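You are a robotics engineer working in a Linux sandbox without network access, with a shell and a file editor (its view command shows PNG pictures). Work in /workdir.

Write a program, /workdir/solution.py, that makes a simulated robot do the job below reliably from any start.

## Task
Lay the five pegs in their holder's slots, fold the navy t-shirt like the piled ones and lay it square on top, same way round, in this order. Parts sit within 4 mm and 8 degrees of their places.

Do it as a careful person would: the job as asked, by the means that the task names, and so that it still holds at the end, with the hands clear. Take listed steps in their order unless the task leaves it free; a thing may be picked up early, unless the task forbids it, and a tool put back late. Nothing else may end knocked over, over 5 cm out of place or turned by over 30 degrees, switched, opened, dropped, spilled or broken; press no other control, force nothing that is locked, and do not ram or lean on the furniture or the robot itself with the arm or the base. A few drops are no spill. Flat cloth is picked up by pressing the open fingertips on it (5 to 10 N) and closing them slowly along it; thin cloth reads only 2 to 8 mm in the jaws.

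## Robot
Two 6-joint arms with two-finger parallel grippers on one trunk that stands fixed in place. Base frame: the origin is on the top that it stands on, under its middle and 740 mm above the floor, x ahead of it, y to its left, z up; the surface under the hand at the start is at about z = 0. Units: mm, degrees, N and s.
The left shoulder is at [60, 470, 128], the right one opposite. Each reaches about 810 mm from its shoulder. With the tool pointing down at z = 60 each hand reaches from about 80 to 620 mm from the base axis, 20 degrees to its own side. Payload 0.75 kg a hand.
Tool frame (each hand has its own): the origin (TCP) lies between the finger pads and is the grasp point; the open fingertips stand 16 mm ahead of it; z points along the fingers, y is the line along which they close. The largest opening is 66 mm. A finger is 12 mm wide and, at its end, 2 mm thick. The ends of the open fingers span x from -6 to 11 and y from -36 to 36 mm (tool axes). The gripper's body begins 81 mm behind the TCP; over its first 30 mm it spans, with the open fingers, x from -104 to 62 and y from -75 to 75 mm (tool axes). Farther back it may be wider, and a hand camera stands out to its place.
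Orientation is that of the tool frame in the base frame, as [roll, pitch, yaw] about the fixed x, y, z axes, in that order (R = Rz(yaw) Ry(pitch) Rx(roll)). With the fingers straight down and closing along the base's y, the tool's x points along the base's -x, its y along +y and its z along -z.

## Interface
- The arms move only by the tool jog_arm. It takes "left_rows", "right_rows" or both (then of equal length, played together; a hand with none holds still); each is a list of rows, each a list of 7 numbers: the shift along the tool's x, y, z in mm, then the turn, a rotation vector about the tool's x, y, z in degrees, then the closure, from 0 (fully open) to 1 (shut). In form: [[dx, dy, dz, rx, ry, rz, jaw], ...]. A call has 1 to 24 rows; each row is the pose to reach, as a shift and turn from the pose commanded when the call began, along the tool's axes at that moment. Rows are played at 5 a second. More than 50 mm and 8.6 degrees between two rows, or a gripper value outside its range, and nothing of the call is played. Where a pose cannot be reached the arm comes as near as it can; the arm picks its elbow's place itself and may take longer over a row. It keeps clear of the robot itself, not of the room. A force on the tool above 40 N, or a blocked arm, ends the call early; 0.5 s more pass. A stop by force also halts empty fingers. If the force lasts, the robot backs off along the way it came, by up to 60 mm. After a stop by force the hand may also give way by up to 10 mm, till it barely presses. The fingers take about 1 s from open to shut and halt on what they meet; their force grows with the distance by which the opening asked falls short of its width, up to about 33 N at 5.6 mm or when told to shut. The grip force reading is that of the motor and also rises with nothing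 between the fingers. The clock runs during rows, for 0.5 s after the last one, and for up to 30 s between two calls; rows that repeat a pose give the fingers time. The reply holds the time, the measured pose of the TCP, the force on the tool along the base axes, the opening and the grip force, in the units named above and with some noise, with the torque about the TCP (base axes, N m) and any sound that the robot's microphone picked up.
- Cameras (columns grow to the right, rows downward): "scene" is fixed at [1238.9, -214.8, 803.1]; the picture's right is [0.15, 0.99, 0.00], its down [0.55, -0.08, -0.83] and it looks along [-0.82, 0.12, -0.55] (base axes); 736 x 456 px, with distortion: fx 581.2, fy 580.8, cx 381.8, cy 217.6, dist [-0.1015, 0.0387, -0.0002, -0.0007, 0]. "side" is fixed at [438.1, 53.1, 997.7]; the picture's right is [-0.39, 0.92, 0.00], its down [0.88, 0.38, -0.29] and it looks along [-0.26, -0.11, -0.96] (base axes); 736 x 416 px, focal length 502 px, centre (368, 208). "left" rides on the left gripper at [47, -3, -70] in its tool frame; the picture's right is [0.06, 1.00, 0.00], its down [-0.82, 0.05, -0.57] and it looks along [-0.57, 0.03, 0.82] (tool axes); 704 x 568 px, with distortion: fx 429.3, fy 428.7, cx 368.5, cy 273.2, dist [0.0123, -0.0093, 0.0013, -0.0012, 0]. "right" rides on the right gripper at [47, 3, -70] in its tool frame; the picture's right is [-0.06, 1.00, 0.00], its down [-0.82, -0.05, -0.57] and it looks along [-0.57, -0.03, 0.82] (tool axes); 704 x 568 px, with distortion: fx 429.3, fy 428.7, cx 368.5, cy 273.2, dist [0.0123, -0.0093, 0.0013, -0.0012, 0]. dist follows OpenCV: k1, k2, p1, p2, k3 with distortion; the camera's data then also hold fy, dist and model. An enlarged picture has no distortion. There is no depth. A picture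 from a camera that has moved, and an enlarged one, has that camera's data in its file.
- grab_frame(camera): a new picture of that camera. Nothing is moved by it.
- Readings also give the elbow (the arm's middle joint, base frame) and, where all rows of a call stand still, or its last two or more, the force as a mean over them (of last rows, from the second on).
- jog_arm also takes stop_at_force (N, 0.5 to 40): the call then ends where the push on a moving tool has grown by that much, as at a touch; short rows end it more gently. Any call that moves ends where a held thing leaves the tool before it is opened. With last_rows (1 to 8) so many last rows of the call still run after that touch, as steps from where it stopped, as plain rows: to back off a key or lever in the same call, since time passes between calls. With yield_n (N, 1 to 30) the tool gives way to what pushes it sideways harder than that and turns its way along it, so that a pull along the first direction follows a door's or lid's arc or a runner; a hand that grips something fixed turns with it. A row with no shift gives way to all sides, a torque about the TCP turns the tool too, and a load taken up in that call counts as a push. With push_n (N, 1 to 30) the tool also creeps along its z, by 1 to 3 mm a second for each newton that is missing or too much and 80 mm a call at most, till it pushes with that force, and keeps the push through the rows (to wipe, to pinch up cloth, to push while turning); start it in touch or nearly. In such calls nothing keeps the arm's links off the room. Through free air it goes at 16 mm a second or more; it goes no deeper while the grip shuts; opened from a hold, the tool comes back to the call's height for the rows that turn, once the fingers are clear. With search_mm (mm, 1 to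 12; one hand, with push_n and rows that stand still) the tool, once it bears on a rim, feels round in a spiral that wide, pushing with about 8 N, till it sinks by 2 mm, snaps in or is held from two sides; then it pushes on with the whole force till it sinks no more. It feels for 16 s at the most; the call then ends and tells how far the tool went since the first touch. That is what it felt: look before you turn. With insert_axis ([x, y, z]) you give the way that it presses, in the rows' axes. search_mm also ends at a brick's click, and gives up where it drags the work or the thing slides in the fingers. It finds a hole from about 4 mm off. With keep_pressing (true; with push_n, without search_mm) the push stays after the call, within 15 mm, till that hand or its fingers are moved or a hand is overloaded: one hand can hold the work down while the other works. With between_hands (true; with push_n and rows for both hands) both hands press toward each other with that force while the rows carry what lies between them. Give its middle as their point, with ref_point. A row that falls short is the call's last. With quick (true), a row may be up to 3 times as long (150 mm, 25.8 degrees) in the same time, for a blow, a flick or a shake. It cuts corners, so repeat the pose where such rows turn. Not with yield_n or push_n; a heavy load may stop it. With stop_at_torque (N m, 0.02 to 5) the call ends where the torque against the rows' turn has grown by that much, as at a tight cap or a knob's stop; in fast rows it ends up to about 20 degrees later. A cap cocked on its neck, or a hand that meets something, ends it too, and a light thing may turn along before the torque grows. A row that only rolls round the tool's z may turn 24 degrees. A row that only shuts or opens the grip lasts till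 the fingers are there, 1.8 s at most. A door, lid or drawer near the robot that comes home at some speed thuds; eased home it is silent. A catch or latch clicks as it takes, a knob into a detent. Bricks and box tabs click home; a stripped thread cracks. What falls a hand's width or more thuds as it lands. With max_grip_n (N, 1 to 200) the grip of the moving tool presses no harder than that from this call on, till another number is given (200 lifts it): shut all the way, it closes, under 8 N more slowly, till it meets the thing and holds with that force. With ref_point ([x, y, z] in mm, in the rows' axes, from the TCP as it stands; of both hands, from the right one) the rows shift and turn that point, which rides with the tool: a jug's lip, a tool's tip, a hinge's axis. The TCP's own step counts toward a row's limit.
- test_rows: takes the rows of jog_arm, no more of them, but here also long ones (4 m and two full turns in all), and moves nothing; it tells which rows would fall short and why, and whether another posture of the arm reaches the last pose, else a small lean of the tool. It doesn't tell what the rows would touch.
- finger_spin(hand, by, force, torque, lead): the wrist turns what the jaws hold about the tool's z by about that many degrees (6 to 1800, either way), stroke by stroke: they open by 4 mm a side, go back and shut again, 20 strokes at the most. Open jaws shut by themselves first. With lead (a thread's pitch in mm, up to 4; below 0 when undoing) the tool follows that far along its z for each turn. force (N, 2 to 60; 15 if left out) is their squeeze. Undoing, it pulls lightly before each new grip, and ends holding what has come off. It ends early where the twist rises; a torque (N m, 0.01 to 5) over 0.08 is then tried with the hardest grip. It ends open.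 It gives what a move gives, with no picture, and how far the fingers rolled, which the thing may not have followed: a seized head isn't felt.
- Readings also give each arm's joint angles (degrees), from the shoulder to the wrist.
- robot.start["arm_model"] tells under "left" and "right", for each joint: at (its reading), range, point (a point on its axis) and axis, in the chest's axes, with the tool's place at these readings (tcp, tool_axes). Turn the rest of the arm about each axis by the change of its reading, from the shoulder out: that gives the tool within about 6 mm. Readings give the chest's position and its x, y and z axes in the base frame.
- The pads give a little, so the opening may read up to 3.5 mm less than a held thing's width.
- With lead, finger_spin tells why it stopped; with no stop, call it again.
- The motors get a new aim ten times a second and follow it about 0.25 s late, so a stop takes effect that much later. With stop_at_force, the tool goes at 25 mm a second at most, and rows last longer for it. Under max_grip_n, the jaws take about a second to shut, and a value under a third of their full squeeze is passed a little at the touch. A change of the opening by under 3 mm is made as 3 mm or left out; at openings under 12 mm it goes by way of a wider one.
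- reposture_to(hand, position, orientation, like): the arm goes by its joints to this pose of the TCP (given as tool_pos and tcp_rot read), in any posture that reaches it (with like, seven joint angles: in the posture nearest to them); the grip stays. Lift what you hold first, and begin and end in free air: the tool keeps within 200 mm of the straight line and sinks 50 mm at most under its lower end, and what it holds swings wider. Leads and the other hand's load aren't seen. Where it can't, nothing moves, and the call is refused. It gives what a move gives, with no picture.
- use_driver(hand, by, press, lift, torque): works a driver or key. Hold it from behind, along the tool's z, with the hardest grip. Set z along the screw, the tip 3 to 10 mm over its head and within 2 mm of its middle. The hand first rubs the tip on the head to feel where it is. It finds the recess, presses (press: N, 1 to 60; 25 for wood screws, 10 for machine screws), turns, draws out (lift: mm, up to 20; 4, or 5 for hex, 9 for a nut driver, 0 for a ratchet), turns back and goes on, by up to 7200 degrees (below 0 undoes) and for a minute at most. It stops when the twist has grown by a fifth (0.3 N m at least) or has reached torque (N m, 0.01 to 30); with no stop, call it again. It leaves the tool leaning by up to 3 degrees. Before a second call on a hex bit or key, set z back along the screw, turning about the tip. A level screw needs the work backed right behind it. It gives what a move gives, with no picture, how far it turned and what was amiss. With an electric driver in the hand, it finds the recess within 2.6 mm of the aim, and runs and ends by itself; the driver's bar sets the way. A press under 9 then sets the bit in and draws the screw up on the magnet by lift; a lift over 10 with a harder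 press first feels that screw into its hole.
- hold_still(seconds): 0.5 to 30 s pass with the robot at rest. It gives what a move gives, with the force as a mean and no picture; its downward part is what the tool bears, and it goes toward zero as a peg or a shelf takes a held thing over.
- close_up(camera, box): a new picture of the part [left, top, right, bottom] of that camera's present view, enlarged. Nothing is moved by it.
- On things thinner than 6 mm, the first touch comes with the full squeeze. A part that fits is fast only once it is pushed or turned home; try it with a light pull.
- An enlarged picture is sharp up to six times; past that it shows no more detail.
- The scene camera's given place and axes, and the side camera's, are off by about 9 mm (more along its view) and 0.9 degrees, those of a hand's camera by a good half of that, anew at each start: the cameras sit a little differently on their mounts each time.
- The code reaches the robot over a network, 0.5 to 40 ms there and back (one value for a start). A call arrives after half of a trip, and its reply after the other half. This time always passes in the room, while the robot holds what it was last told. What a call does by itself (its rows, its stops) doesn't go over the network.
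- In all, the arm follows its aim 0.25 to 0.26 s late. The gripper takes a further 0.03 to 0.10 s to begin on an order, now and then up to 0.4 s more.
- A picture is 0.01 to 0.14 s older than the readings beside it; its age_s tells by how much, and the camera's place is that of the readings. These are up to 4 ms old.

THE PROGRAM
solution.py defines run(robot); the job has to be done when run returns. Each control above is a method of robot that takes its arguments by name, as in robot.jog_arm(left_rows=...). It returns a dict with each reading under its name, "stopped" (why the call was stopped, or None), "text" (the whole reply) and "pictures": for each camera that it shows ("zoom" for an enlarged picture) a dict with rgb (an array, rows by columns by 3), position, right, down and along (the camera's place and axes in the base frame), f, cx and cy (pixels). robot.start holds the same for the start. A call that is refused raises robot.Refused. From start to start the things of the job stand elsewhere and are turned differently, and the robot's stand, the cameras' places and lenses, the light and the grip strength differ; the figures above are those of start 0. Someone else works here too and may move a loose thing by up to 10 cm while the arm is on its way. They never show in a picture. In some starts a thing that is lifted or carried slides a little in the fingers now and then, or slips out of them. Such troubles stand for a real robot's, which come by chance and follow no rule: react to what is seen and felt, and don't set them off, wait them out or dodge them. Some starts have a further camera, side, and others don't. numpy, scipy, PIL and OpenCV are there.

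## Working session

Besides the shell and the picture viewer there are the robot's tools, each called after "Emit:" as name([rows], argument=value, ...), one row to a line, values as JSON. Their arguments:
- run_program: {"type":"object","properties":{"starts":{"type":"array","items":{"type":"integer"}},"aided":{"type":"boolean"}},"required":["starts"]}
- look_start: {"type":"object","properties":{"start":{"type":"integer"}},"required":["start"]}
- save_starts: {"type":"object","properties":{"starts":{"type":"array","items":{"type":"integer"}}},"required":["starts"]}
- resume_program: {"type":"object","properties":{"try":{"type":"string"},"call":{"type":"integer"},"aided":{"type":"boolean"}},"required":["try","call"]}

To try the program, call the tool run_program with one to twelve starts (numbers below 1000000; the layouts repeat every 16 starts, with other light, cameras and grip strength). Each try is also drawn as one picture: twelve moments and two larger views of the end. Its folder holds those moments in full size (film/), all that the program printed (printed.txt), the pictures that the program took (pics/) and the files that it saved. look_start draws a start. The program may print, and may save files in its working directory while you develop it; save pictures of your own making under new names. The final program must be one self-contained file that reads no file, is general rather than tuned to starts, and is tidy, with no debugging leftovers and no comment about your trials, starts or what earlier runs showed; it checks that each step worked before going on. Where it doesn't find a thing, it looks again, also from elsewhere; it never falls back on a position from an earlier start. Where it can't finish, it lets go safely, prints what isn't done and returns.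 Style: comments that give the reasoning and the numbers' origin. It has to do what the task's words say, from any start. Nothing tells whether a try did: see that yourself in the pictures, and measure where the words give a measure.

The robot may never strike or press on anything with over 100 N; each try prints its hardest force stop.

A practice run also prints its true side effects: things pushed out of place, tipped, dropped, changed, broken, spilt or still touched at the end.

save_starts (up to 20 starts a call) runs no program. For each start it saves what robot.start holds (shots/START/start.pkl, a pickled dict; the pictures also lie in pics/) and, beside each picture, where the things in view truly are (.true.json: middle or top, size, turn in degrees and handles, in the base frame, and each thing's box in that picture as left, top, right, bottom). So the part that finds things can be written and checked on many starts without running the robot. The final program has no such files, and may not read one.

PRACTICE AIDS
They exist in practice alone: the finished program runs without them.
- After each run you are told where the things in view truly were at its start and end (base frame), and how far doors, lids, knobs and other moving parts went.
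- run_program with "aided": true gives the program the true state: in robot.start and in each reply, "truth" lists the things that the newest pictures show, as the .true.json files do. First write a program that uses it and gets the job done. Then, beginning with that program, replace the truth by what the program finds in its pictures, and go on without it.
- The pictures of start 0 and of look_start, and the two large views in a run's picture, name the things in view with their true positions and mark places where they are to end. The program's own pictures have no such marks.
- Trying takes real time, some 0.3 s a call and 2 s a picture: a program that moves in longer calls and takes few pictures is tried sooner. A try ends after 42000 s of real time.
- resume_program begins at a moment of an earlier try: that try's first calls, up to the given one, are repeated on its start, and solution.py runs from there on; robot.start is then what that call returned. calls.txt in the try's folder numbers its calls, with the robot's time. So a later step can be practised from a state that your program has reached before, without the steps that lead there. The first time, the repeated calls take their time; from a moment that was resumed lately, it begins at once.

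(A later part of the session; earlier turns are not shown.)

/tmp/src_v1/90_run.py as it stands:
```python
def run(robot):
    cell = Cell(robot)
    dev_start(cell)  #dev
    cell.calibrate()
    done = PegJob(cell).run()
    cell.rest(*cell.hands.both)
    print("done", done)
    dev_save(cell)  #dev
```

```bash
cd /workdir && wc -l src/*.py && cat src/20_arm.py
```

```text
    89 src/10_geometry.py
   297 src/20_arm.py
   373 src/30_sight.py
   241 src/40_calibration.py
   371 src/50_pegs.py
   162 src/60_cloth_sight.py
   237 src/70_slide.py
   546 src/80_shirt.py
    26 src/90_run.py
   110 src/dev.py
  2452 total
# ---------------------------------------------------------------------- arms

# From robot.start["arm_model"]: with all joints at zero an arm stands straight up.
SHOULDERS = {"left": np.array([60.0, 470, 128]), "right": np.array([60.0, -470, 128])}
UPPER_ARM, FOREARM, HAND = 305.9, 300.0, 199.7
JOINT_AXES = np.eye(3)[[2, 1, 1, 2, 1, 2]]
LINKS = (0, 0, UPPER_ARM, FOREARM, 0, 0)
# The joints' ranges less some 5 degrees; the elbow stays 18 degrees short of straight.
JOINT_LOW = np.array([-170, -85, 18, -170, -100, -170])
JOINT_HIGH = np.array([170, 77, 160, 170, 121, 170])
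# Rough masses (kg) and their centres on the upper arm, the forearm and the hand.
MASSES = ((1, 0.8, (0, 0, 153)), (2, 0.8, (0, 0, 150)), (5, 0.9, (-15, 0, 70)))
# The soft joints rest this far below their command per N m of that weight,
# and friction keeps them this far behind it (degrees, from command less reading).
DROOP = np.array([0, 0.12, 0.16, 0.5, 0.5, 0])
FRICTION = np.array([0.3, 0.55, 0.6, 0.22, 0.24, 0.33])

TIP = np.array([3.3, 0, 16])  # between the fingertips, in the tool frame
FULL_OPENING = 66.0
FINGERS_DOWN = frame(turn=(0, 180, 0))


def joint_frames(joints):
    """Each joint's pose about the shoulder."""
    steps = (frame((0, 0, link), axis * angle)
             for link, axis, angle in zip(LINKS, JOINT_AXES, joints))
    return list(itertools.accumulate(steps, np.matmul))


def weight_torques(joints):
    """What the arm's own weight puts on each joint, in N m."""
    frames = np.array(joint_frames(joints))
    axes = np.einsum("jab,jb->ja", frames[:, :3, :3], JOINT_AXES)
    torques = np.zeros(6)
    for link, mass, centre in MASSES:
        lever = carry(frames[link], centre) - frames[:, :3, 3]
        moment = 9.8e-3 * mass * (lever[:, 0] * axes[:, 1] - lever[:, 1] * axes[:, 0])
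        torques[:link + 1] += moment[:link + 1]
    return torques


def tool_pose(tip, yaw, lean):
    """Fingers down with the camera behind them as seen along yaw, then leaned.

    lean is a level vector: the way the fingers point, as long as the angle.
    """
    return (frame(tip, (lean[1], -lean[0], 0)) @ frame(turn=(0, 0, yaw))
            @ FINGERS_DOWN @ frame(-TIP))


class Arm:
    """One arm: its kinematics, the errors of its readings and where it was sent."""

    # The errors of the readings, with their likely sizes: the joints' zeros, the
    # joints' give per N m, the place of the shoulder, and the camera's mount.
    ERROR_SIZES = np.array([1.5, 1.5, 1.5, 3, 3, 3] + [0.001, 0.15, 0.2, 1, 1.5, 0.001]
                           + [3, 3, 1.5] + [5, 5, 5, 0.4, 0.4, 0.4])

    def __init__(self, name, start):
        self.name = name
        self.side = 1 if name == "left" else -1
        self.shoulder = SHOULDERS[name]
        self.errors = np.zeros(len(self.ERROR_SIZES))
        self.joints = np.zeros(6)
        # What is added to the joints' commands: always, and in the way that each is going.
        self.trim, self.friction, self.going = np.zeros(6), FRICTION.copy(), np.zeros(6)
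        self.take(start)
        self.mount = inverse(self.read) @ picture_pose(start["pictures"][name])
        self.command = self.read
        self.aim = dict(tip=self.tip, yaw=0.0, lean=np.zeros(2), opening=FULL_OPENING)

    def take(self, reply):
        """Keep this arm's readings from a reply."""
        self.read = frame(reply[self.name + "_tool_pos"])
        self.read[:3, :3] = Rotation.from_euler(
            "xyz", reply[self.name + "_tcp_rot"], degrees=True).as_matrix()
        self.joints = self.joints_for(self.read)
        self.width = reply[self.name + "_grip_width"]
        self.force = np.array(reply[self.name + "_ft_force"], float)

    def forward(self, joints):
        return frame(self.shoulder) @ joint_frames(joints)[-1] @ frame((0, 0, HAND))

    def joints_for(self, pose):
        """Inverse kinematics, elbow up. Beyond its reach the elbow comes out straight."""
        wrist = pose[:3, 3] - HAND * pose[:3, 2] - self.shoulder
        cosine = (wrist @ wrist - UPPER_ARM ** 2 - FOREARM ** 2) / (2 * UPPER_ARM * FOREARM)
        elbow = np.degrees(np.arccos(np.clip(cosine, -1, 1)))
        waist = heading(wrist)
        pitch = (heading((wrist[2], norm(wrist[:2])))
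                 - heading(FOREARM * toward(elbow) + (UPPER_ARM, 0)))
        rest = inverse(frame(turn=(0, 0, waist)) @ frame(turn=(0, pitch + elbow, 0))) @ pose
        twist, bend = heading(rest[:2, 2]), np.degrees(np.arccos(np.clip(rest[2, 2], -1, 1)))
        roll = heading((-rest[2, 0], rest[2, 1]))
        if abs(twist) > 120:  # the same pose with the wrist bent upward
            twist, bend, roll = wrap(twist + 180), -bend, wrap(roll + 180)
        return np.array([waist, pitch, elbow, twist, bend, roll])

    def true_pose(self, joints, torques, errors):
        """Where the tool really is at these readings."""
        return frame(errors[12:15]) @ self.forward(joints + errors[:6] + errors[6:12] * torques)

    def readings_for(self, pose):
        """The readings at which the tool really has this pose."""
        joints = self.joints_for(frame(-self.errors[12:15]) @ pose)
        return joints - self.errors[:6] - self.errors[6:12] * weight_torques(joints)

    @property
    def pose(self):
        return self.true_pose(self.joints, weight_torques(self.joints), self.errors)

    @property
    def tip(self):
        return carry(self.pose, TIP)

    def bearing(self, place):
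        return heading(np.asarray(place)[:2] - self.shoulder[:2])

    def reaches(self, pose):
        joints = self.joints_for(pose)
        read = joints - self.errors[:6]
        return joints[2] > JOINT_LOW[2] and all((JOINT_LOW - 3 < read) & (read < JOINT_HIGH))

    def lean_needed(self, tip, yaw, lean=(0, 0)):
        """The lean, with as much added away from the shoulder as the reach asks for."""
        outward = toward(self.bearing(tip))
        for extra in range(125):
            leaned = np.asarray(lean, float) + extra * outward
            joints = self.joints_for(tool_pose(tip, yaw, leaned))
            if (joints[2] > JOINT_LOW[2] and joints[1] < JOINT_HIGH[1]
                    and joints[4] - self.errors[4] < JOINT_HIGH[4]):
                return leaned
        raise Setback(f"the {self.name} hand cannot reach {np.round(tip)}")

    def pose_for(self, aim):
        return tool_pose(aim["tip"], aim["yaw"],
                         self.lean_needed(aim["tip"], aim["yaw"], aim["lean"]))

    def commands_for(self, aims):
        """Poses to command so that the tool follows the aims despite droop and friction."""
        before, poses = self.joints, []
        for aim in aims:
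            joints = self.readings_for(self.pose_for(aim))
            self.going = np.tanh(wrap(joints - before) / 0.15)
            poses.append(self.forward(joints + self.friction * self.going + self.trim
                                      - DROOP * weight_torques(joints)))
            before = joints
        return poses

    def miss(self):
        """How far the readings put the fingertips from their aim."""
        return self.tip - self.aim["tip"]


def step(tip=None, yaw=None, lean=None, opening=None, rows=None):
    """One leg of a hand's path. What is left out stays; rows makes the leg last longer."""
    given = dict(tip=tip, yaw=yaw, lean=lean, opening=opening, rows=rows)
    return {key: np.asarray(value, float) for key, value in given.items() if value is not None}


def step_to(tool):
    """The step that gives the tool this pose."""
    tilt = np.degrees(np.arccos(np.clip(-tool[2, 2], -1, 1)))
    lean = tilt * toward(heading(tool[:2, 2]))
    upright = frame(turn=(-lean[1], lean[0], 0)) @ tool
    return step(carry(tool, TIP), yaw_of(upright) + 180, lean)


class Hands:
    """Moves one arm or both along paths of the fingertips."""

    # jog_arm allows 24 rows, and 50 mm and 8.6 degrees from one row to the next.
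    ROWS, SHIFT, TURN = 24, 49.0, 8.4

    def __init__(self, robot):
        self.robot = robot
        self.left, self.right = Arm("left", robot.start), Arm("right", robot.start)
        self.both = (self.left, self.right)

    def take(self, reply):
        for arm in self.both:
            arm.take(reply)
        self.clock = reply["clock"]  #dev

    def other(self, arm):
        return self.right if arm is self.left else self.left

    def anchor(self, arm):
        """Rows count from a command that no reading tells; reposture_to makes it known."""
        pose = arm.commands_for([arm.aim])[0]
        angles = Rotation.from_matrix(pose[:3, :3]).as_euler("xyz", degrees=True)
        now = self.robot.hold_still(seconds=0.5)[arm.name + "_joint angles"]
        try:
            self.take(self.robot.reposture_to(hand=arm.name, position=pose[:3, 3].tolist(),
                                              orientation=angles.tolist(), like=list(now)))
            arm.command = pose
        except self.robot.Refused:
            log("anchor refused")  #dev
            pass

    def move(self, paths, stride=40.0, **options):
        """Play each arm's list of steps, leg by leg in time with the other's.

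        stride is the fingertips' way per row, at five rows a second.
        Returns False if the robot ended the move early.
        """
        aims = self._sample(paths, stride)
        poses = {arm: arm.commands_for(aims[arm]) for arm in paths}
        rows = list(self._within_limits(aims, poses))
        for first in range(0, len(rows), self.ROWS):
            if not self._play(rows[first:first + self.ROWS], options):
                return False
        return True

    def go(self, arm, *steps, **options):
        return self.move({arm: steps}, **options)

    def press(self, paths, force):
        """Play the steps while the tools, which lean alike, push down with this force."""
        down = np.mean([-arm.command[2, :3] for arm in paths], axis=0)
        self.move(paths, push_n=force, insert_axis=down.tolist())
        for arm in paths:  # the robot has moved its command by itself, to near the reading
            arm.command = arm.forward(arm.joints)
            arm.aim = dict(arm.aim, tip=arm.tip)

    def settle(self, arm, tolerance, tries=4, axes=None):
        """Work off what friction and droop have left. Only for a tool in free air.

        With axes the tolerance holds along them, and three times as much otherwise.
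        """
        for _ in range(tries):
            miss = arm.miss()
            if max(norm(miss) / 3, norm(miss if axes is None else axes @ miss)) < tolerance:
                break
            left_over = wrap(arm.readings_for(arm.pose_for(arm.aim)) - arm.joints)
            arm.trim = np.clip(arm.trim + 0.3 * left_over, -1.2, 1.2)
            arm.friction = np.clip(arm.friction + 0.3 * left_over * arm.going, 0, 2 * FRICTION)
            self.go(arm, step())

    def _sample(self, paths, stride):
        aims = {arm: [arm.aim] for arm in paths}
        for legs in itertools.zip_longest(*paths.values(), fillvalue={}):
            ends, count = {}, 1
            for arm, leg in zip(paths, legs):
                start = aims[arm][-1]
                end = ends[arm] = {key: leg.get(key, start[key]) for key in start}
                # The wrist rolls half a turn to either side of the arm's own bearing.
                bearing = arm.bearing(end["tip"])
                end["yaw"] = bearing + wrap(end["yaw"] - bearing)
                swing = np.hypot(end["yaw"] - start["yaw"], norm(end["lean"] - start["lean"]))
                count = max(count, norm(end["tip"] - start["tip"]) / stride, swing / 7.2,
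                            leg.get("rows", 1))
            count = int(np.ceil(count))
            for arm, end in ends.items():
                start = aims[arm][-1]
                aims[arm] += [{key: start[key] + (end[key] - start[key]) * row / count
                               for key in start} for row in range(1, count + 1)]
        return {arm: path[1:] for arm, path in aims.items()}

    def _within_limits(self, aims, poses):
        """Yield rows as {arm: (pose, aim)}, split where one would be too long."""
        last = {arm: arm.command for arm in aims}
        for row in range(len(next(iter(aims.values())))):
            changes = {}
            for arm in aims:
                change = inverse(last[arm]) @ poses[arm][row]
                changes[arm] = np.r_[change[:3, 3], turn_of(change)]
            parts = 1 + int(max(max(norm(change[:3]) / self.SHIFT, norm(change[3:]) / self.TURN)
                                for change in changes.values()))
            for part in range(1, parts + 1):
                yield {arm: (nudged(last[arm], changes[arm] * part / parts), aims[arm][row])
                       for arm in aims}
            last = {arm: poses[arm][row] for arm in aims}

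    def _play(self, rows, options):
        arguments = {}
        for arm in rows[0]:
            changes = [(inverse(arm.command) @ row[arm][0], row[arm][1]) for row in rows]
            arguments[arm.name + "_rows"] = [
                [*change[:3, 3].tolist(), *turn_of(change).tolist(),
                 float(np.clip(1 - aim["opening"] / FULL_OPENING, 0, 1))]
                for change, aim in changes]
        reply = self.robot.jog_arm(**arguments, **options)
        self.take(reply)
        for arm in rows[0]:
            arm.command, arm.aim = rows[-1][arm]
            log_move(arm, reply, len(rows))  #dev
            # After a stop or a shortfall the robot counts on from where the tool is.
            if reply["stopped"] or f"{arm.name} hand out of reach" in reply["text"]:
                arm.command = arm.forward(arm.joints)
            if reply["stopped"]:
                nearest = min((row[arm][1] for row in rows),
                              key=lambda aim: norm(aim["tip"] - arm.tip))
                arm.aim = dict(nearest, tip=arm.tip)
        return not reply["stopped"]
```

```bash
cd /workdir && cat src/80_shirt.py
```

```text
# --------------------------------------------------------------------- shirt

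def cloth_grip(arm, place, yaw, opening, lean=24, z=0.0):
    """The step for a pinch. Leaning fingers raise a thicker ridge than upright ones."""
    for angle in sorted(range(-20, 52, 2), key=lambda angle: abs(angle - lean)):
        if all(arm.reaches(tool_pose(at_height(place, z + above), yaw, angle * toward(yaw)))
               for above in (-8, 40)):
            return step(at_height(place, z), yaw, angle * toward(yaw), opening)
    raise Setback(f"the {arm.name} hand cannot reach the shirt")


def arch(start, end, height, z_end, legs=6):
    """Steps along a half ellipse between two places, which turns a flap of cloth over."""
    turns = np.linspace(0, np.pi, legs + 1)[1:]
    return [step(at_height(start[:2] + (end[:2] - start[:2]) * (1 - np.cos(turn)) / 2,
                           max(height * np.sin(turn), z_end))) for turn in turns]


class ClothHands:
    """Pinching, carrying and letting go of cloth."""

    def __init__(self, cell):
        self.cell, self.hands, self.eyes = cell, cell.hands, cell.eyes

    def look_from(self, steps, z=4.0):
        """A chart from these hands' cameras; the scene camera fills in what they miss."""
        self.hands.move({arm: [self.cell.rise_step(arm, 90), pose_step, step(rows=2)]
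                         for arm, pose_step in steps.items()}, stride=46)
        return Chart([self.eyes.look(name) for name in [arm.name for arm in steps] + ["scene"]], z)

    def survey_step(self, arm, lean=0):
        return step((335, arm.side * 225, 360), -90 * arm.side, (0, -arm.side * lean), FULL_OPENING)

    def survey(self, z=4.0, lean=0):
        """The middle of the table, each side edge of the shirt from the hand that faces it.

        Upright the hands see out to the sleeves; leaning they see all of the midline.
        """
        return self.look_from({arm: self.survey_step(arm, lean) for arm in self.hands.both}, z)

    def come_down(self, grips, high=60):
        """Bring the fingertips from above to where they nearly touch the cloth."""
        def above(arm, height):
            return dict(grips[arm], tip=grips[arm]["tip"] + (0, 0, height))
        self.hands.move({arm: [self.cell.rise_step(arm, high), above(arm, high), above(arm, 16)]
                         for arm in grips}, stride=46)
        self.hands.move({arm: [above(arm, 7)] for arm in grips})

    def wipe(self, grips, ends):
        """Press the fingertips on the cloth and slide it, till they are at these places."""
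        self.come_down(grips)
        rows = max(norm(ends[arm] - arm.tip[:2]) for arm in grips) / 12
        self.hands.press({arm: [step(rows=3), step(at_height(ends[arm], arm.aim["tip"][2]), rows=rows)]
                          for arm in grips}, 5)
        self.hands.move({arm: [step(arm.tip + (0, 0, 70))] for arm in grips})

    def pinch(self, grips, least=1.5):
        """Press the open fingertips on the cloth and close them; True once all hold some.

        One layer reads 2 mm in the jaws, and less than that slips out.
        """
        for high in (60, 30, 30):
            self.come_down(grips, high)
            # The push needs a row more for each millimetre that a hand has stopped too high.
            # Closing by 10 mm a row is slow enough to gather the cloth.
            wait = np.clip(2 + max(arm.miss()[2] for arm in grips), 2, 12)
            rows = np.ceil((max(grip["opening"] for grip in grips.values()) - 16) / 10.5)
            self.hands.press({arm: [step(rows=wait), step(opening=16, rows=rows)]
                              for arm in grips}, 7)
            self.hands.move({arm: [step(opening=0, rows=2)] for arm in grips})
            log("  pinch", [(arm.name, arm.width, arm.tip, arm.tip[:2] - grip["tip"][:2], round(norm(grip["lean"]))) for arm, grip in grips.items()])  #dev
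            grips = {arm: dict(grip, opening=min(grip["opening"] + 6, 60))
                     for arm, grip in grips.items() if arm.width < least}
            if not grips:
                return True
            self.hands.move({arm: [step(arm.aim["tip"] + (0, 0, 6), opening=grip["opening"], rows=3)]
                             for arm, grip in grips.items()})
        return False

    def take_corner(self, arm, place, way, yaw, z=0.0):
        """Pinch the corner that lies farthest along a heading, from about this yaw.

        place is where to look for it first. Returns how far from it the hand holds the cloth.
        """
        for _ in range(6):
            chart = self.look_from({arm: self.over_corner(arm, place, yaw)}, z + 4)
            expected, place = place, utmost(chart.cloth(), way)
            log("  corner", arm.name, expected, place, truth_shirt())  #dev
            if norm(place - expected) < 60:  # or else it is looked at again from nearer
                self.pinch({arm: cloth_grip(arm, *chart.grip_near(place, yaw, 46), 46, z=z)})
                if self.holds(arm):
                    return norm(arm.tip[:2] - place)
        raise Setback("a corner of the shirt cannot be picked up")

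    def over_corner(self, arm, place, yaw):
        target = place + 25 * toward(yaw)
        for distance in (170, 230, 300):
            pose_step = vantage(arm, target, distance, wrap(yaw - arm.bearing(target)))
            if pose_step:
                return pose_step
        return step(at_height(place, 170), yaw, (0, 0), FULL_OPENING)

    def holds(self, arm):
        return arm.aim["opening"] < 1 and arm.width > 0.6

    def carry(self, paths, stride=40.0, **options):
        """Move with the cloth, and make sure that it comes along."""
        if not (self.hands.move(paths, stride, **options) and all(map(self.holds, paths))):
            raise Setback("the shirt slipped out of the fingers")

    def lay(self, paths, stride=40.0):
        """The same for a path that ends on the table, where a slip does no harm."""
        if not self.hands.move(paths, stride) and any(
                norm(arm.tip - path[-1]["tip"]) > 60 for arm, path in paths.items()):
            raise Setback("the shirt slipped out of the fingers")

    def release(self, *arms, sweep=(0, 0, 0)):
        """Open the fingers, brush the pinched ridge over by sweep, and rise."""
        self.hands.move({arm: [step(opening=30 if any(sweep) else 44, rows=3),
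                               step(arm.aim["tip"] + sweep, rows=3 if any(sweep) else 1),
                               step(arm.aim["tip"] + sweep + (0, 0, 70))] for arm in arms})

    def abreast(self, pose, span, lean, *legs):
        """Paths for both hands, facing each other across a pose's x axis.

        lean is along that axis and toward each other. A leg is x, z and, for a pause, rows.
        """
        return {arm: [step(carry(pose, (x, arm.side * span / 2, z)), yaw_of(pose) - 90 * arm.side,
                           pose[:2, :2] @ (lean[0], -arm.side * lean[1]), rows=max(rows, default=1))
                      for x, z, *rows in legs] for arm in self.hands.both}


class ShirtJob:
    """Spreads the shirt face down midway between the arms, folds it and stacks it.

    Cloth keeps its shape only between two hands, and the pile lies where only the left
    one reaches. So the pile is slid nearer for the stacking, and slid back afterwards.
    """

    HALF_WIDTH, LENGTH = 98.0, 228.0  # a piled shirt has 107 and 244; folds relax outward
    CLEAR = 297.0  # a sleeve reaches 260 mm from the middle
    HEM = 82.0  # of the spread shirt, which just fits between the pole and the table's edge

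    def __init__(self, cell, holder_pose):
        self.cell, self.hands, self.cloth = cell, cell.hands, ClothHands(cell)
        self.left, self.right = cell.left, cell.right
        self.chart = self.cloth.survey()
        table = self.chart.table()
        self.front = Chart.PLACES[table][:, 0].max()
        log("table", self.front, Chart.PLACES[table][:, 1].min())  #dev
        self.pile = Pile(cell, table)
        self.holder = Holder(cell, table, holder_pose)
        self.frame = None  # of the spread shirt, as for SHIRT_OUTLINE
        self.lead = (self.right, -90)  # which hand starts the spreading, at which end of the shirt

    def run(self):
        """True once a look shows the folded shirt square on the pile."""
        for _ in range(12):
            try:
                self.make_room()
                dev_stage(self, "room")  #dev
                self.spread()
                dev_stage(self, "spread")  #dev
                self.fold_sides()
                dev_stage(self, "sides")  #dev
                self.fold_in_half()
                dev_stage(self, "half")  #dev
                self.fetch_pile()
                dev_stage(self, "fetch")  #dev
                self.stack()
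                dev_stage(self, "stack")  #dev
                self.check_stack()
                return True
            except Setback as setback:
                print("Shirt:", setback)
                self.put_down()
                self.chart = self.cloth.survey()
                if dev_stage(self, "bad"): return False  #dev
        return False

    def put_down(self):
        """Trail what is still held onto the middle of the table, each side toward its own arm."""
        holding = [arm for arm in (self.right, self.left) if self.cloth.holds(arm)][:1]
        for arm in self.hands.both:
            if arm not in holding:
                self.cloth.release(arm)
                self.cell.rest(arm)
        for arm in holding:
            self.hands.go(arm, self.cell.rise_step(arm, 200),
                          step((330, -120 * arm.side, 560), -60 * arm.side, (0, 0)),
                          step((330, 170 * arm.side, 70)), stride=46)
            self.cloth.release(arm)

    def make_room(self):
        self.cell.rest(self.left)
        self.holder.slide(lambda corners: corners.imag.max(-1) + self.CLEAR, self.chart.shirt)
        if self.pile.pose is None:
            self.pile.locate()

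    # ---- spreading

    def spread(self):
        """Lay the shirt flat and face down.

        The lowest point of a hanging shirt is a corner. So the hands take it by turns,
        until the shirt has its full length between them.
        """
        (arm, way), self.lead = self.lead, (self.right, -90)
        if norm(utmost(self.chart.cloth(), way) - arm.shoulder[:2]) > 700:
            self.hand_over(self.hands.other(arm), way)
            way = 90 * arm.side
        bites = {arm: self.take_utmost(arm, way)}
        for _ in range(6):
            self.trail(arm)
            arm = self.hands.other(arm)
            bites[arm] = self.cloth.take_corner(arm, np.array([330.0, -10 * arm.side]),
                                                90 * arm.side, -90 * arm.side)
            log("  chord", norm(self.left.tip - self.right.tip))  #dev
            if norm(self.left.tip - self.right.tip) > 395:  # some 430 for a whole diagonal
                break
        self.lay_out(self.find_sleeves(bites))
        if self.lies_face_up():
            self.hand_over(self.left, 90)  # with the sleeves in the other hands it lands face down
            raise Setback("the shirt lies face up")

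    def take_utmost(self, arm, way):
        """Pinch what sticks out farthest along a heading, with the camera clear of the heap."""
        corner = utmost(self.chart.cloth(), way)
        self.cell.rest(self.hands.other(arm))
        yaw = arm.bearing(corner)
        if norm(corner - arm.shoulder[:2]) < 600:
            yaw += np.clip(wrap(way + 180 - yaw), -70, 70)
        on_pile = np.all(np.abs(within(self.pile.pose, corner)) < Pile.HALF + 50)
        return self.cloth.take_corner(arm, corner, way, yaw, Pile.TOP * on_pile)

    def hand_over(self, arm, way):
        """Bring what lies farthest along a heading to the other hand's side."""
        self.take_utmost(arm, way)
        self.cloth.carry({arm: [self.cell.rise_step(arm, 120),
                                step((330, 200 * arm.side, 350), -60 * arm.side, (0, 0)),
                                step((330, 250 * arm.side, 560)), step((330, -150 * arm.side, 50))]},
                         stride=46)
        self.cloth.release(arm)
        self.chart = self.cloth.survey()

    def trail(self, arm):
        """Hang the shirt from one hand and trail it down, its lowest corner toward the other."""
        other, side = self.hands.other(arm), arm.side
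        if self.cloth.holds(other):
            self.cloth.release(other)
            self.cell.rest(other)
        self.cloth.carry({arm: [
            self.cell.rise_step(arm, 120), step((330, -60 * side, 350), -60 * side, (0, 0)),
            step((330, -120 * side, 600)), step(rows=2)]}, stride=46)
        # It hangs some 530 mm long from a corner, and less from a fold. Its end follows the
        # hand half a second late, and has to be under way when it touches, or it crumples.
        length = 600 - self.hanging(330)[:, 0].min()
        log("  length", length, truth_shirt())  #dev
        scale = 1 if length > 470 else max(length / 530, 0.55)
        self.cloth.carry({arm: [step((330, 0, 550 * scale), rows=4),
                                step((330, 335 * side * scale, 330 * scale), lean=(0, -50 * side),
                                     rows=11 * scale)]}, stride=46)
        self.pile.cover = None

        def in_the_way(corners):
            return self.CLEAR - corners.imag.min(-1)
        if arm is self.right and in_the_way(self.pile.corners(*Slider.numbers(self.pile.pose))) > 12:
            self.pile.slide(in_the_way, Chart([self.cell.eyes.look("scene")]).shirt)

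    def hanging(self, x):
        """The places, as z and y, that the shirt covers where it hangs at this x."""
        return Chart([self.cell.eyes.look("scene")], 0, frame((x, 0, 0), (0, -90, 0))).cloth()

    def find_sleeves(self, bites, done=()):
        """Regrip until the shirt hangs by both sleeves. Returns the span of the hands.

        Held by a sleeve and the opposite hem corner and laid toward the robot, the shirt
        shows its other sleeve, always with the same face up. Each hand takes its sleeve in
        that way; then neither sleeve is twisted, and the collar hangs on the far side.
        """
        for _ in range(8):
            span = np.clip(528 - sum(bites.values()), 430, 485)  # 528 from cuff to cuff
            log("  span", span, bites.values())  #dev
            free = self.hang_between(span)
            if free:
                self.lay(span + 25, (480, 400), (480, 380, 4), (170, 50))  # the diagonal is longer
                self.check_unrolled()
                corner, done = (np.array([460.0, 120 * free.side]), 35, -115), {*done, free}
            else:
                free = next((arm for arm in self.hands.both if arm not in done), None)
                if not free:
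                    return span
                self.lay(span, (190, 385), (240, 340), (470, 150), (480, 50))
                corner = (np.array([210.0, 165 * free.side]), 135, -90)
            self.cloth.release(free)
            place, way, yaw = corner
            bites[free] = self.cloth.take_corner(free, place, way * free.side, yaw * free.side)
        raise Setback("the shirt's sleeves are not to be found")

    def check_unrolled(self):
        """A shirt that is wound round the line between the hands lands short of x = 460.

        No regrip along that line unwinds it, but hanging by its loose end does. A sleeve
        lands on its own hand's side, and a hem corner a little across the middle.
        """
        x, y = utmost(Chart([self.cell.eyes.look("scene")]).cloth(), 0)
        log("  loose end", x, y, truth_shirt())  #dev
        if x < 420:
            self.cloth.release(*self.hands.both)
            self.lead = (self.left if (y > 0) == (abs(y) > 100) else self.right, 0)
            raise Setback("the shirt hangs rolled up")

    def lay(self, span, *legs):
        """Carry the shirt between the hands, midway between the arms."""
        self.cloth.carry(self.cloth.abreast(np.eye(4), span, (0, 30), *legs), stride=43)

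    def hang_between(self, span):
        """Stretch the shirt between the hands. Returns the hand that has a hem corner, if any."""
        x, z = 250, 420  # the hem hangs 370 mm below the sleeves
        self.cloth.carry({arm: [step(arm.tip + (0, 0, 40))] for arm in self.hands.both})
        self.lay(span, (x + 40, z), (x, z), (x, z, 2))
        # From both sleeves it is 340 mm wide down to the hem, and seems less while it swings.
        # From a diagonal it tapers toward the free sleeve, on the side of the hem corner.
        for _ in range(2):
            self.lay(span, (x, z, 2))
            places = self.hanging(x)
            heights = places[:, 0] - places[:, 0].min()
            width = np.mean([(heights == height).sum() for height in (40, 50, 60)]) * Chart.CELL
            log("HANG", round(width), utmost(places, 180), truth_shirt())  #dev
            if width > 270:
                return None
            if width < 230:
                break
        return self.left if places[heights < 30, 1].mean() > 0 else self.right

    def lay_out(self, span):
        """Lay the shirt away from the robot, hem first, and draw it smooth from both ends.

        The collar hangs 130 mm below the hands. They go no farther once it touches, or it
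        would be overrun; that leaves a pleat across the chest.
        """
        self.lay(span, (72, 420), (72, 420, 3), (72, 372), (112, 330), (380, 135), (365, 25))
        self.cloth.release(*self.hands.both)
        self.chart = self.cloth.survey()
        log("LAID", truth_shirt())  #dev
        for _ in range(3):
            self.draw_by_shoulders()
            self.draw_by_hem()
            self.frame = flat((self.HEM + 485, 0), 0)
            misfit = self.misfit(SHIRT_OUTLINE, lean=0)
            if misfit < 10:
                return
            if misfit > 40:  # more than a pleat
                break
        raise Setback("the shirt does not lie flat")

    def draw_by_shoulders(self):
        """Just beyond the table's edge, a collar that is tucked under falls out.

        The cuffs have to stay 35 mm short of that edge, lest the whole shirt slide off.
        """
        self.frame, cuffs = np.eye(4), max(utmost(self.chart.cloth(), way)[0] for way in (90, -90))
        # Both fingers stand on the cloth, between the shoulder's edge and the pleat.
        held = self.take({arm: self.border(np.array([300.0, 85 * arm.side]), 0) + (-29, 6 * arm.side)
                          for arm in self.hands.both}, (-90, 90), 40, lean=30)
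        end = self.front + min(-8, *(x - cuffs - 35 for x, _ in held.values()))
        log("  cuffs", cuffs, held.values(), end)  #dev
        self.cloth.lay({arm: [step((x + 25, y, 50)), step((end, y + 3 * arm.side, 65)), step(rows=2),
                              step((end, y + 3 * arm.side, 16))]
                        for arm, (x, y) in held.items()}, stride=28)
        self.cloth.release(*self.hands.both)

    def draw_by_hem(self):
        """Slide the shirt back onto the table, square and midway between the arms."""
        places = self.cloth.survey().cloth()
        log("DRAWN", truth_shirt())  #dev
        corners = {arm: utmost(places, 140 * arm.side) + (21, -23 * arm.side)
                   for arm in self.hands.both}
        span = norm(corners[self.left] - corners[self.right]) + 16  # leaning fingers drift inward
        self.cloth.wipe({arm: cloth_grip(arm, place, -90 * arm.side, 16, 20)
                         for arm, place in corners.items()},
                        {arm: np.array([self.HEM + 18, arm.side * span / 2]) for arm in corners})

    def lies_face_up(self):
        """The edge of the front neckline shows as a dark line from beyond the collar."""
        collar = self.frame @ frame((0, 0, 3))
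        darkness = []
        for arm in self.hands.both:
            pose_step = vantage(arm, placed(collar, (-30, 0)), 200, -80 * arm.side)
            view = self.cell.view_from(arm, pose_step or self.cloth.survey_step(arm, 11))
            darkness.append(neckline(view, collar))
            log("FACE", arm.name, view.pose[:3, 3], darkness[-1])  #dev
            self.hands.go(arm, self.cloth.survey_step(arm), stride=46)
        return np.mean(darkness) > 0.05

    def misfit(self, outline, lean=11):
        """Find the shirt's frame anew. Returns how near nine tenths of its edge are to an outline."""
        self.chart = self.cloth.survey(6 if lean else 4, lean)
        edge = self.chart.edge(self.chart.shirt, self.chart.known)
        if len(edge) < 80:
            raise Setback("the shirt is not to be seen")
        self.frame, misses = fit_outline(edge, outline, [self.frame])
        log("CHECK", self.frame[:2, 3], round(yaw_of(self.frame), 1), np.percentile(misses, [50, 80, 90, 100]), truth_shirt())  #dev
        return np.percentile(misses, 90)

    # ---- folding; places are in the shirt's frame

    def border(self, place, way):
        """Where the cloth ends, going from a place along a heading."""
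        places = within(self.frame @ flat(place, way), self.chart.cloth())
        along = places[np.abs(places[:, 1]) < 4, 0]
        return place + along.max(initial=0) * toward(way)

    def take(self, places, yaws, opening, lean=24, z=0.0, least=1.5):
        """Pinch at each hand's place. Returns the places at which they have the cloth."""
        grips = {arm: cloth_grip(arm, placed(self.frame, place), yaw_of(self.frame) + yaw,
                                 opening, lean, z) for (arm, place), yaw in zip(places.items(), yaws)}
        if not self.cloth.pinch(grips, least):
            raise Setback("the shirt's edge cannot be picked up")
        return {arm: within(self.frame, arm.tip) for arm in places}

    def turn_in(self, arm, edge, flat_edge, yaw, bite, height, z_end, sweep):
        """Turn a side edge over, so that the fold runs at a piled shirt's half width.

        It goes to the mirror image of flat_edge. One finger comes down 9 mm outside the edge
        and the other bite inside it; they slide some 6 mm forward as they press.
        """
        side = arm.side
        self.take({arm: edge - (0, side * (bite - 9) / 2) - 6 * toward(yaw)}, [yaw], bite + 9,
                  least=0.8)
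        end = placed(self.frame, flat_edge * (1, -1) + (0, side * (2 * self.HALF_WIDTH + bite)))
        self.cloth.lay({arm: arch(arm.tip, end, height, z_end)}, stride=28)
        self.cloth.release(arm, sweep=-side * sweep * self.frame[:3, 1])
        self.hands.go(arm, self.cloth.survey_step(arm), stride=46)

    def cuffs(self):
        places = within(self.frame, self.chart.cloth())
        return {arm: utmost(places, 80 * arm.side) - (7, 0) for arm in self.hands.both}

    def fold_sides(self):
        """The hem corners go first, since a sleeve that is turned in curls its hem corner."""
        flat_cuffs = self.cuffs()
        hem = self.border(np.array([-400.0, 0]), 180)[0]
        for arm in self.hands.both:
            edge = self.border(np.array([hem + 24, 0]), 90 * arm.side) - (10, 0)
            log("  hem corner", edge)  #dev
            # Going 16 mm toward the collar spares the side seam from dragging the sleeve.
            self.turn_in(arm, edge, edge + (16, 0), 180, 26, 70, 14, 36)
        self.chart = self.cloth.survey()
        cuffs = self.cuffs()
        log("  cuffs", flat_cuffs.values(), cuffs.values(), truth_shirt())  #dev
        for arm, z_end, sweep in ((self.right, 14, 36), (self.left, 22, 30)):
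            self.turn_in(arm, cuffs[arm], flat_cuffs[arm], 0, 34, 105, z_end, sweep)
        if self.misfit(self.folded(473)) > 12:
            raise Setback("the shirt's sides are not folded straight")

    def end_grips(self, x, from_end, from_side):
        """Places in both corners of the end that lies toward the robot from x."""
        ends = {arm: self.border(np.array([x, 70.0 * arm.side]), 180) for arm in self.hands.both}
        return {arm: self.border(end + (25, 0), 90 * arm.side) - (25 - from_end, from_side * arm.side)
                for arm, end in ends.items()}

    def fold_in_half(self):
        """Lay the hem over onto the collar.

        The pinch curls the hem back. Kept taut both ways and let go in the air, the curl
        springs open, and reaches 45 mm beyond the fingers.
        """
        held = self.take(self.end_grips(-400, 10, 8), (-90, 90), 40, lean=28, least=2.2)
        log("  held", held.values())  #dev
        start, span = np.mean(list(held.values()), axis=0), norm(self.left.tip - self.right.tip)
        legs = [leg["tip"][::2] for leg in arch(start, np.array([-27.0, 0]), 215, 32, 8)]
        self.cloth.lay(self.cloth.abreast(self.frame, span + 20, (-20, 42), *legs), stride=35)
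        self.cloth.release(*self.hands.both, sweep=20 * self.frame[:3, 0])
        self.check_packet()

    def check_packet(self):
        if self.misfit(self.folded(self.LENGTH)) > 15:
            raise Setback("the shirt is not folded square")

    def folded(self, length):
        """The shirt's outline with its sides turned in; it tapers a little toward the hem."""
        width = self.HALF_WIDTH + 6
        return mirrored([(-10, 20), (0, 56), (-25, width), (-length, width - length / 25)])

    # ---- stacking

    def out_of_reach(self, corners):
        """By how much a pile with these corners misses a place where both hands can work."""
        near, far = corners[..., 2], corners[..., 3]
        misses = (abs(far - number(self.right.shoulder)) - 735,  # the right arm's reach, leaning
                  175 - near.real,  # room for the right hand beside the pole
                  3 * (np.abs(np.angle(far - near, deg=True) + 8) - 15))
        return sum(np.maximum(miss, 0) for miss in misses)

    def fetch_pile(self):
        self.cell.rest(self.right)
        if self.pile.slide(self.out_of_reach, self.chart.shirt) > 40:
            raise Setback("the pile cannot be brought within reach of both hands")
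        self.check_packet()

    def stack(self):
        """Lift the packet by its fold and lay it collar first on the pile, which turns it over."""
        grips = self.end_grips(-150, 12, 14)
        held = self.take(grips, (-90, 90), 46, lean=20, z=3, least=3)
        middle, span = np.mean(list(held.values()), axis=0), norm(self.left.tip - self.right.tip) + 16
        length = 12 - np.mean([x for x, _ in grips.values()])
        log("  held", held.values(), length, span)  #dev
        # Going toward the collar as it rises peels the packet off the table.
        lift = self.cloth.abreast(self.frame @ flat(middle, 0), span, (0, 20),
                                  (25, 90), (90, 200), (110, 280), (60, 320))
        # Legs from the collar's place, as shares of what hangs below the fingers. They follow
        # the curve of a chain that is as taut as the friction of its laid part allows.
        collar = self.pile.pose @ flat((-length / 2, middle[1]), 0, Pile.TOP)
        shares = np.array([(-0.07, 1.2), (-0.07, 1.03), (0.13, 0.92), (0.38, 0.76), (0.62, 0.55),
                           (0.84, 0.31), (0.95, 0.16)])
        above, *legs = shares * (length - 18)
        hang = self.cloth.abreast(collar, span, (0, 20), above, (*above, 3))
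        self.cloth.carry({arm: lift[arm] + hang[arm] for arm in held}, stride=35)
        dev_snap("scene")  #dev
        self.cloth.lay(self.cloth.abreast(collar, span, (-25, 30), *legs), stride=28)
        dev_zoom((*self.pile.pose[:2, 3], 50))  #dev
        self.cloth.release(*self.hands.both, sweep=20 * collar[:3, 0])

    def check_stack(self):
        """The task allows 25 mm in size and at the edges, and 15 mm for what sticks out."""
        self.cell.rest(self.right)
        edge = self.pile.learn_cover()
        # With the corners of its collar a piled shirt reaches 9 mm farther than its outline.
        misses = np.array([edge.min(0), edge.max(0)]) - np.outer((-1, 1), Pile.HALF) + (9, 0)
        sticks_out = max(bulge(edge, way) for way in (0, 90, -90))
        log("STACK", misses.ravel(), misses[1] - misses[0], sticks_out, truth_shirt(), truth_of(self.pile), truth_box())  #dev
        dev_zoom((*self.pile.pose[:2, 3], 50))  #dev
        if max(np.abs(misses).max(), np.abs(misses[1] - misses[0]).max()) > 25 or sticks_out > 15:
            raise Setback("the shirt does not lie square on the pile")

    def tidy(self):
        """Slide back what was slid aside. Returns the names of what is not back."""
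        missing = []
        for slider in (self.pile, self.holder):
            self.cell.rest(self.hands.other(slider.arm))
            if not slider.slide_home():
                missing.append(slider.NAME)
        return missing
```

```bash
cd /workdir && cat src/dev.py src/90_run.py && ls runs | tail -30
```

```text
# ---- development only
import time, pickle, builtins
np.set_printoptions(precision=1, suppress=True, linewidth=220)
LOG=open('log.txt','w',buffering=1); T0=time.time(); DEV={}
def log(*a): LOG.write(' '.join(map(str,a))+'\n')
def print(*a): builtins.print(*a); log('PRINT',*a)
def log_move(arm,reply,n):
    extra=[l for l in reply['text'].split('\n') if not l.startswith(('clock','left_','right_','chest','left joints','right joints')) and 'stops so far' not in l]
    log(f"    t={reply['clock']} w={time.time()-T0:.0f} #{DEV.get('calls')} n={n} {arm.name[0]} tip={arm.tip} miss={arm.miss()} F={arm.force} w={arm.width}",*(['!!',reply['stopped'],extra] if reply['stopped'] or extra else []))
class Spy:
    def __init__(s,robot): s._r=robot
    def __getattr__(s,k):
        v=getattr(s._r,k)
        if k in('start','Refused'): return v
        def call(**kw):
            r=v(**kw); DEV['calls']=DEV.get('calls',0)+1
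            if r.get('truth'):
                for t in r['truth']:
                    if t['name']!='line peg': DEV[t['name']]=t
                DEV['truth']=r['truth']
            if k in('grab_frame','close_up'): log('    pic',DEV['calls'],kw['camera'])
            return r
        return call
def dev_start(cell):
    DEV["cell"]=cell
    cell.robot=cell.hands.robot=cell.eyes.robot=Spy(cell.robot); DEV['truth0']=DEV['truth']=cell.robot.start.get('truth') or []
    for t in DEV['truth']: DEV[t['name']]=t
def truth_near(pose):
    T=[t for t in DEV['truth'] if t['name']=='line peg']
    if T:
        t=min(T,key=lambda t:norm(pose[:2,3]-t['centre'][:2])); return 'err',pose[:2,3]-t['centre'][:2],round(wrap(yaw_of(pose)-t['yaw']),1)
def log_calibration(cell):
    for c in cell.eyes.cameras.values(): log('CAL',c.name,c.errors,c.wood.round(2).tolist(),c in cell.eyes.fingertips)
    for k,(kind,p) in enumerate(cell.eyes.landmarks):
        T=[t for t in DEV['truth0'] if t['name']==('line peg' if kind=='peg' else 'peg holder')]
        t=min(T,key=lambda t:norm(p[:2]-t['centre'][:2])) if T else None
        log('CAL',kind,p,[sum(s[1]==k and s[0].camera is c for s in cell.eyes.sightings) for c in cell.eyes.cameras.values()],'err',t and p[:2]-t['centre'][:2])
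def dev_save(cell,name='state',**more):
    pickle.dump(dict(arms={a.name:dict(errors=a.errors,trim=a.trim,friction=a.friction,command=a.command,aim=a.aim,mount=a.mount) for a in cell.hands.both},
        cams={n:dict(errors=c.errors,wood_samples=c.wood_samples,fingers=c.fingers) for n,c in cell.eyes.cameras.items()},more=more,calls=DEV.get('calls')),open(name+'.pkl','wb'))
    log('friction',(10*cell.right.friction),10*cell.right.trim); log('SAVED',name,'after call',DEV.get('calls'))

def truth_slots():
    H=DEV.get('peg holder')
    if not H: return ''
    h=flat(H['centre'],H['yaw'])
    return 'TRUE '+' '.join('%d,%d,z%d,t%d'%(*carry(inverse(h),t['centre']),t['tilt']) for t in DEV['truth'] if t['name']=='line peg' and np.all(np.abs(carry(inverse(h),t['centre'])[:2])<(55,95)))
def dev_load(cell,path):
    st=pickle.load(open(path,'rb'))
    for a in cell.hands.both:
        d=st['arms'][a.name]; a.errors[:]=d['errors']; a.trim=d['trim']; a.friction=d.get('friction',a.friction); a.command=d['command']; a.aim=d['aim']; a.mount=d['mount']
    for n,c in cell.eyes.cameras.items():
        d=st['cams'][n]; c.errors[:]=d['errors']; c.wood_samples=d['wood_samples']; c.fingers=d['fingers']
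    DEV['calls']=st['calls']
    return st['more']
def chart_picture(chart,views,z,box=None):
    pts=at_height(Chart.PLACES,z) if np.ndim(z)==0 else z; best=np.zeros(pts.shape[:2]); im=np.zeros(pts.shape,'f4')
    for v in views:
        r=pts-v.pose[:3,3]; m=r[...,2]**2/np.linalg.norm(r,axis=-1)**3*(v.sample(v.clear,pts)>.99); im[m>best]=v.sample(v.rgb[...,::-1],pts)[m>best]; best=np.maximum(best,m)
    im=(255*(im.clip(0,255)/255)**.6).astype('u1'); o=im.copy(); o[35::50]=255; o[:,20::50]=255; im=cv2.addWeighted(im,.8,o,.2,0)
    for p in chart.edge(chart.shirt,chart.known): im[int((p[0]-30)/2),int((p[1]+640)/2)]=(0,255,0)
    return im
def log_chart(chart,views,z):
    DEV['charts']=DEV.get('charts',0)+1
    cv2.imwrite(f"chart_{DEV.get('calls',0):03d}_{DEV['charts']:02d}.jpg",chart_picture(chart,views,z),[1,92])
def truth_of(slider):
    T=sorted([t for t in DEV['truth'] if t['name']==('piled t-shirt' if slider.NAME=='pile' else 'peg holder')],key=lambda t:-t['centre'][2])
    return 'TRUE '+' '.join('(%d,%d,%d)'%(*t['centre'][:2],t['yaw']-90*(slider.NAME=='pile')) for t in T) if T else ''
def truth_shirt():
    t=DEV.get('navy t-shirt')
    return f"TRUE {np.array(t['own_corners']).astype(int).tolist()} {[int(v) for v in t['neck']]} {t['lies_open']} top {t['top_z']}" if t and 'own_corners' in t else ''
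def truth_box():
    t=DEV.get('navy t-shirt'); P=sorted([t for t in DEV['truth'] if t['name']=='piled t-shirt'],key=lambda t:-t['centre'][2])
    if not(t and P): return ''
    f=flat(P[0]['centre'],P[0]['yaw']-90); return 'BOX '+str({k:within(f,np.array(t[k])).round().tolist() for k in('corners','own_corners','centre','neck')})
def dev_snap(*names):
    for n in names:
        try: DEV['cell'].robot.grab_frame(camera=n)
        except DEV['cell'].robot.Refused: pass
class Fake:
    def __init__(s,robot):
        s._r=robot; st=dict(robot.start)
        if len(st.get('pictures') or {})<3: st['pictures']=pickle.load(open('/workdir/shots/0/start.pkl','rb'))['pictures']
        s.start=st
    def __getattr__(s,k): return getattr(s._r,k)
def job_save(job,name):
    sl=lambda s:s and {k:v for k,v in s.__dict__.items() if k in('pose','home','room','cover')}
    dev_save(job.cell,name,job={k:v for k,v in job.__dict__.items() if k not in('cell','hands','cloth','left','right','pile','holder','chart','lead')},lead=(job.lead[0].name,job.lead[1]),pile=sl(job.pile),slider=sl(job.holder),chart={k:v for k,v in job.chart.__dict__.items()})
def job_load(robot,state):
    cell=Cell(Fake(robot)); dev_start(cell); m=dev_load(cell,f'/workdir/runs/{state}.pkl')
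    if 'job' not in m: return ShirtJob(cell,m.get('holder'))
    job=ShirtJob.__new__(ShirtJob); job.__dict__.update(m['job'],cell=cell,hands=cell.hands,cloth=ClothHands(cell),left=cell.left,right=cell.right)
    n,w=m.get('lead',('right',-90)); job.lead=(getattr(cell,n),w)
    job.chart=Chart.__new__(Chart); job.chart.__dict__.update(m['chart']); T=(Chart.PLACES[...,0]<job.front)&(Chart.PLACES[...,1]>-525)
    job.pile=Pile(cell,T); job.pile.__dict__.update(m['pile']); job.holder=Holder(cell,T,None); job.holder.__dict__.update(m['slider'])
    return job
def dev_stage(job,name):
    DEV['bad']=DEV.get('bad',0)+(name=='bad'); log('==== DONE',name,'t',job.hands.clock,'w',round(time.time()-T0))
    job_save(job,name+(str(DEV['bad']) if DEV['bad'] else ''))
    return DEV['bad']>=DEV.get('max_bad',6)
def dev_adopt(job,calls,paths,opening=0):
    DEV['calls']=calls
    for arm,path in paths.items():
        arm.aim={**arm.aim,**path[-1],'opening':np.array(float(opening))}; arm.command=arm.commands_for([arm.aim])[0]
        if opening>60: job.hands.anchor(arm)
def dev_zoom(place,r=160,cam='scene'):
    cell=DEV['cell']; v=cell.eyes.look(cam); p=v.project(np.array(place,float)); k=r*v.pixels_per_mm(np.array(place,float)); h,w=v.rgb.shape[:2]
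    box=[int(np.clip(p[0]-k,0,w-20)),int(np.clip(p[1]-.75*k,0,h-20)),int(np.clip(p[0]+k,20,w)),int(np.clip(p[1]+.75*k,20,h))]
    try: cell.robot.close_up(camera=cam,box=box)
    except cell.robot.Refused as e: log('zoom refused',e)

# ------------------------------------------------------------------- the job

def run(robot):
    cell = Cell(robot)
    dev_start(cell)  #dev
    peg_step, shirt_step = "laying the pegs in their slots", "folding and stacking the shirt"
    undone = [peg_step, shirt_step]
    try:
        cell.calibrate()
        pegs = PegJob(cell)
        if pegs.run():
            undone.remove(peg_step)
            dev_save(cell, holder=pegs.holder)  #dev
            shirt = ShirtJob(cell, pegs.holder)
            if shirt.run():
                undone.remove(shirt_step)
            undone += [f"sliding the {name} back" for name in shirt.tidy()]
            pegs.holder = shirt.holder.pose
            if not pegs.run():  # they have to have stayed in their slots
                undone.append(peg_step)
    except (Setback, robot.Refused) as trouble:
        print("Stopped:", trouble)
        cell.let_go()
    cell.rest(*cell.hands.both)
    print("Not done: " + "; ".join(undone) if undone else "All done.")
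052_start11
053_start11
054_start12
054_start4
055_start12
055_start4
056_start11
057_start14
057_start15
058_start14
059_start14
060_start14
061_start14
062_start12
062_start13
063_start12
064_start16
064_start17
064_start18
064_start19
065_start17
065_start20
065_start21
065_start22
066_start23
066_start24
066_start25
066_start26
067_start13
067_start5
```

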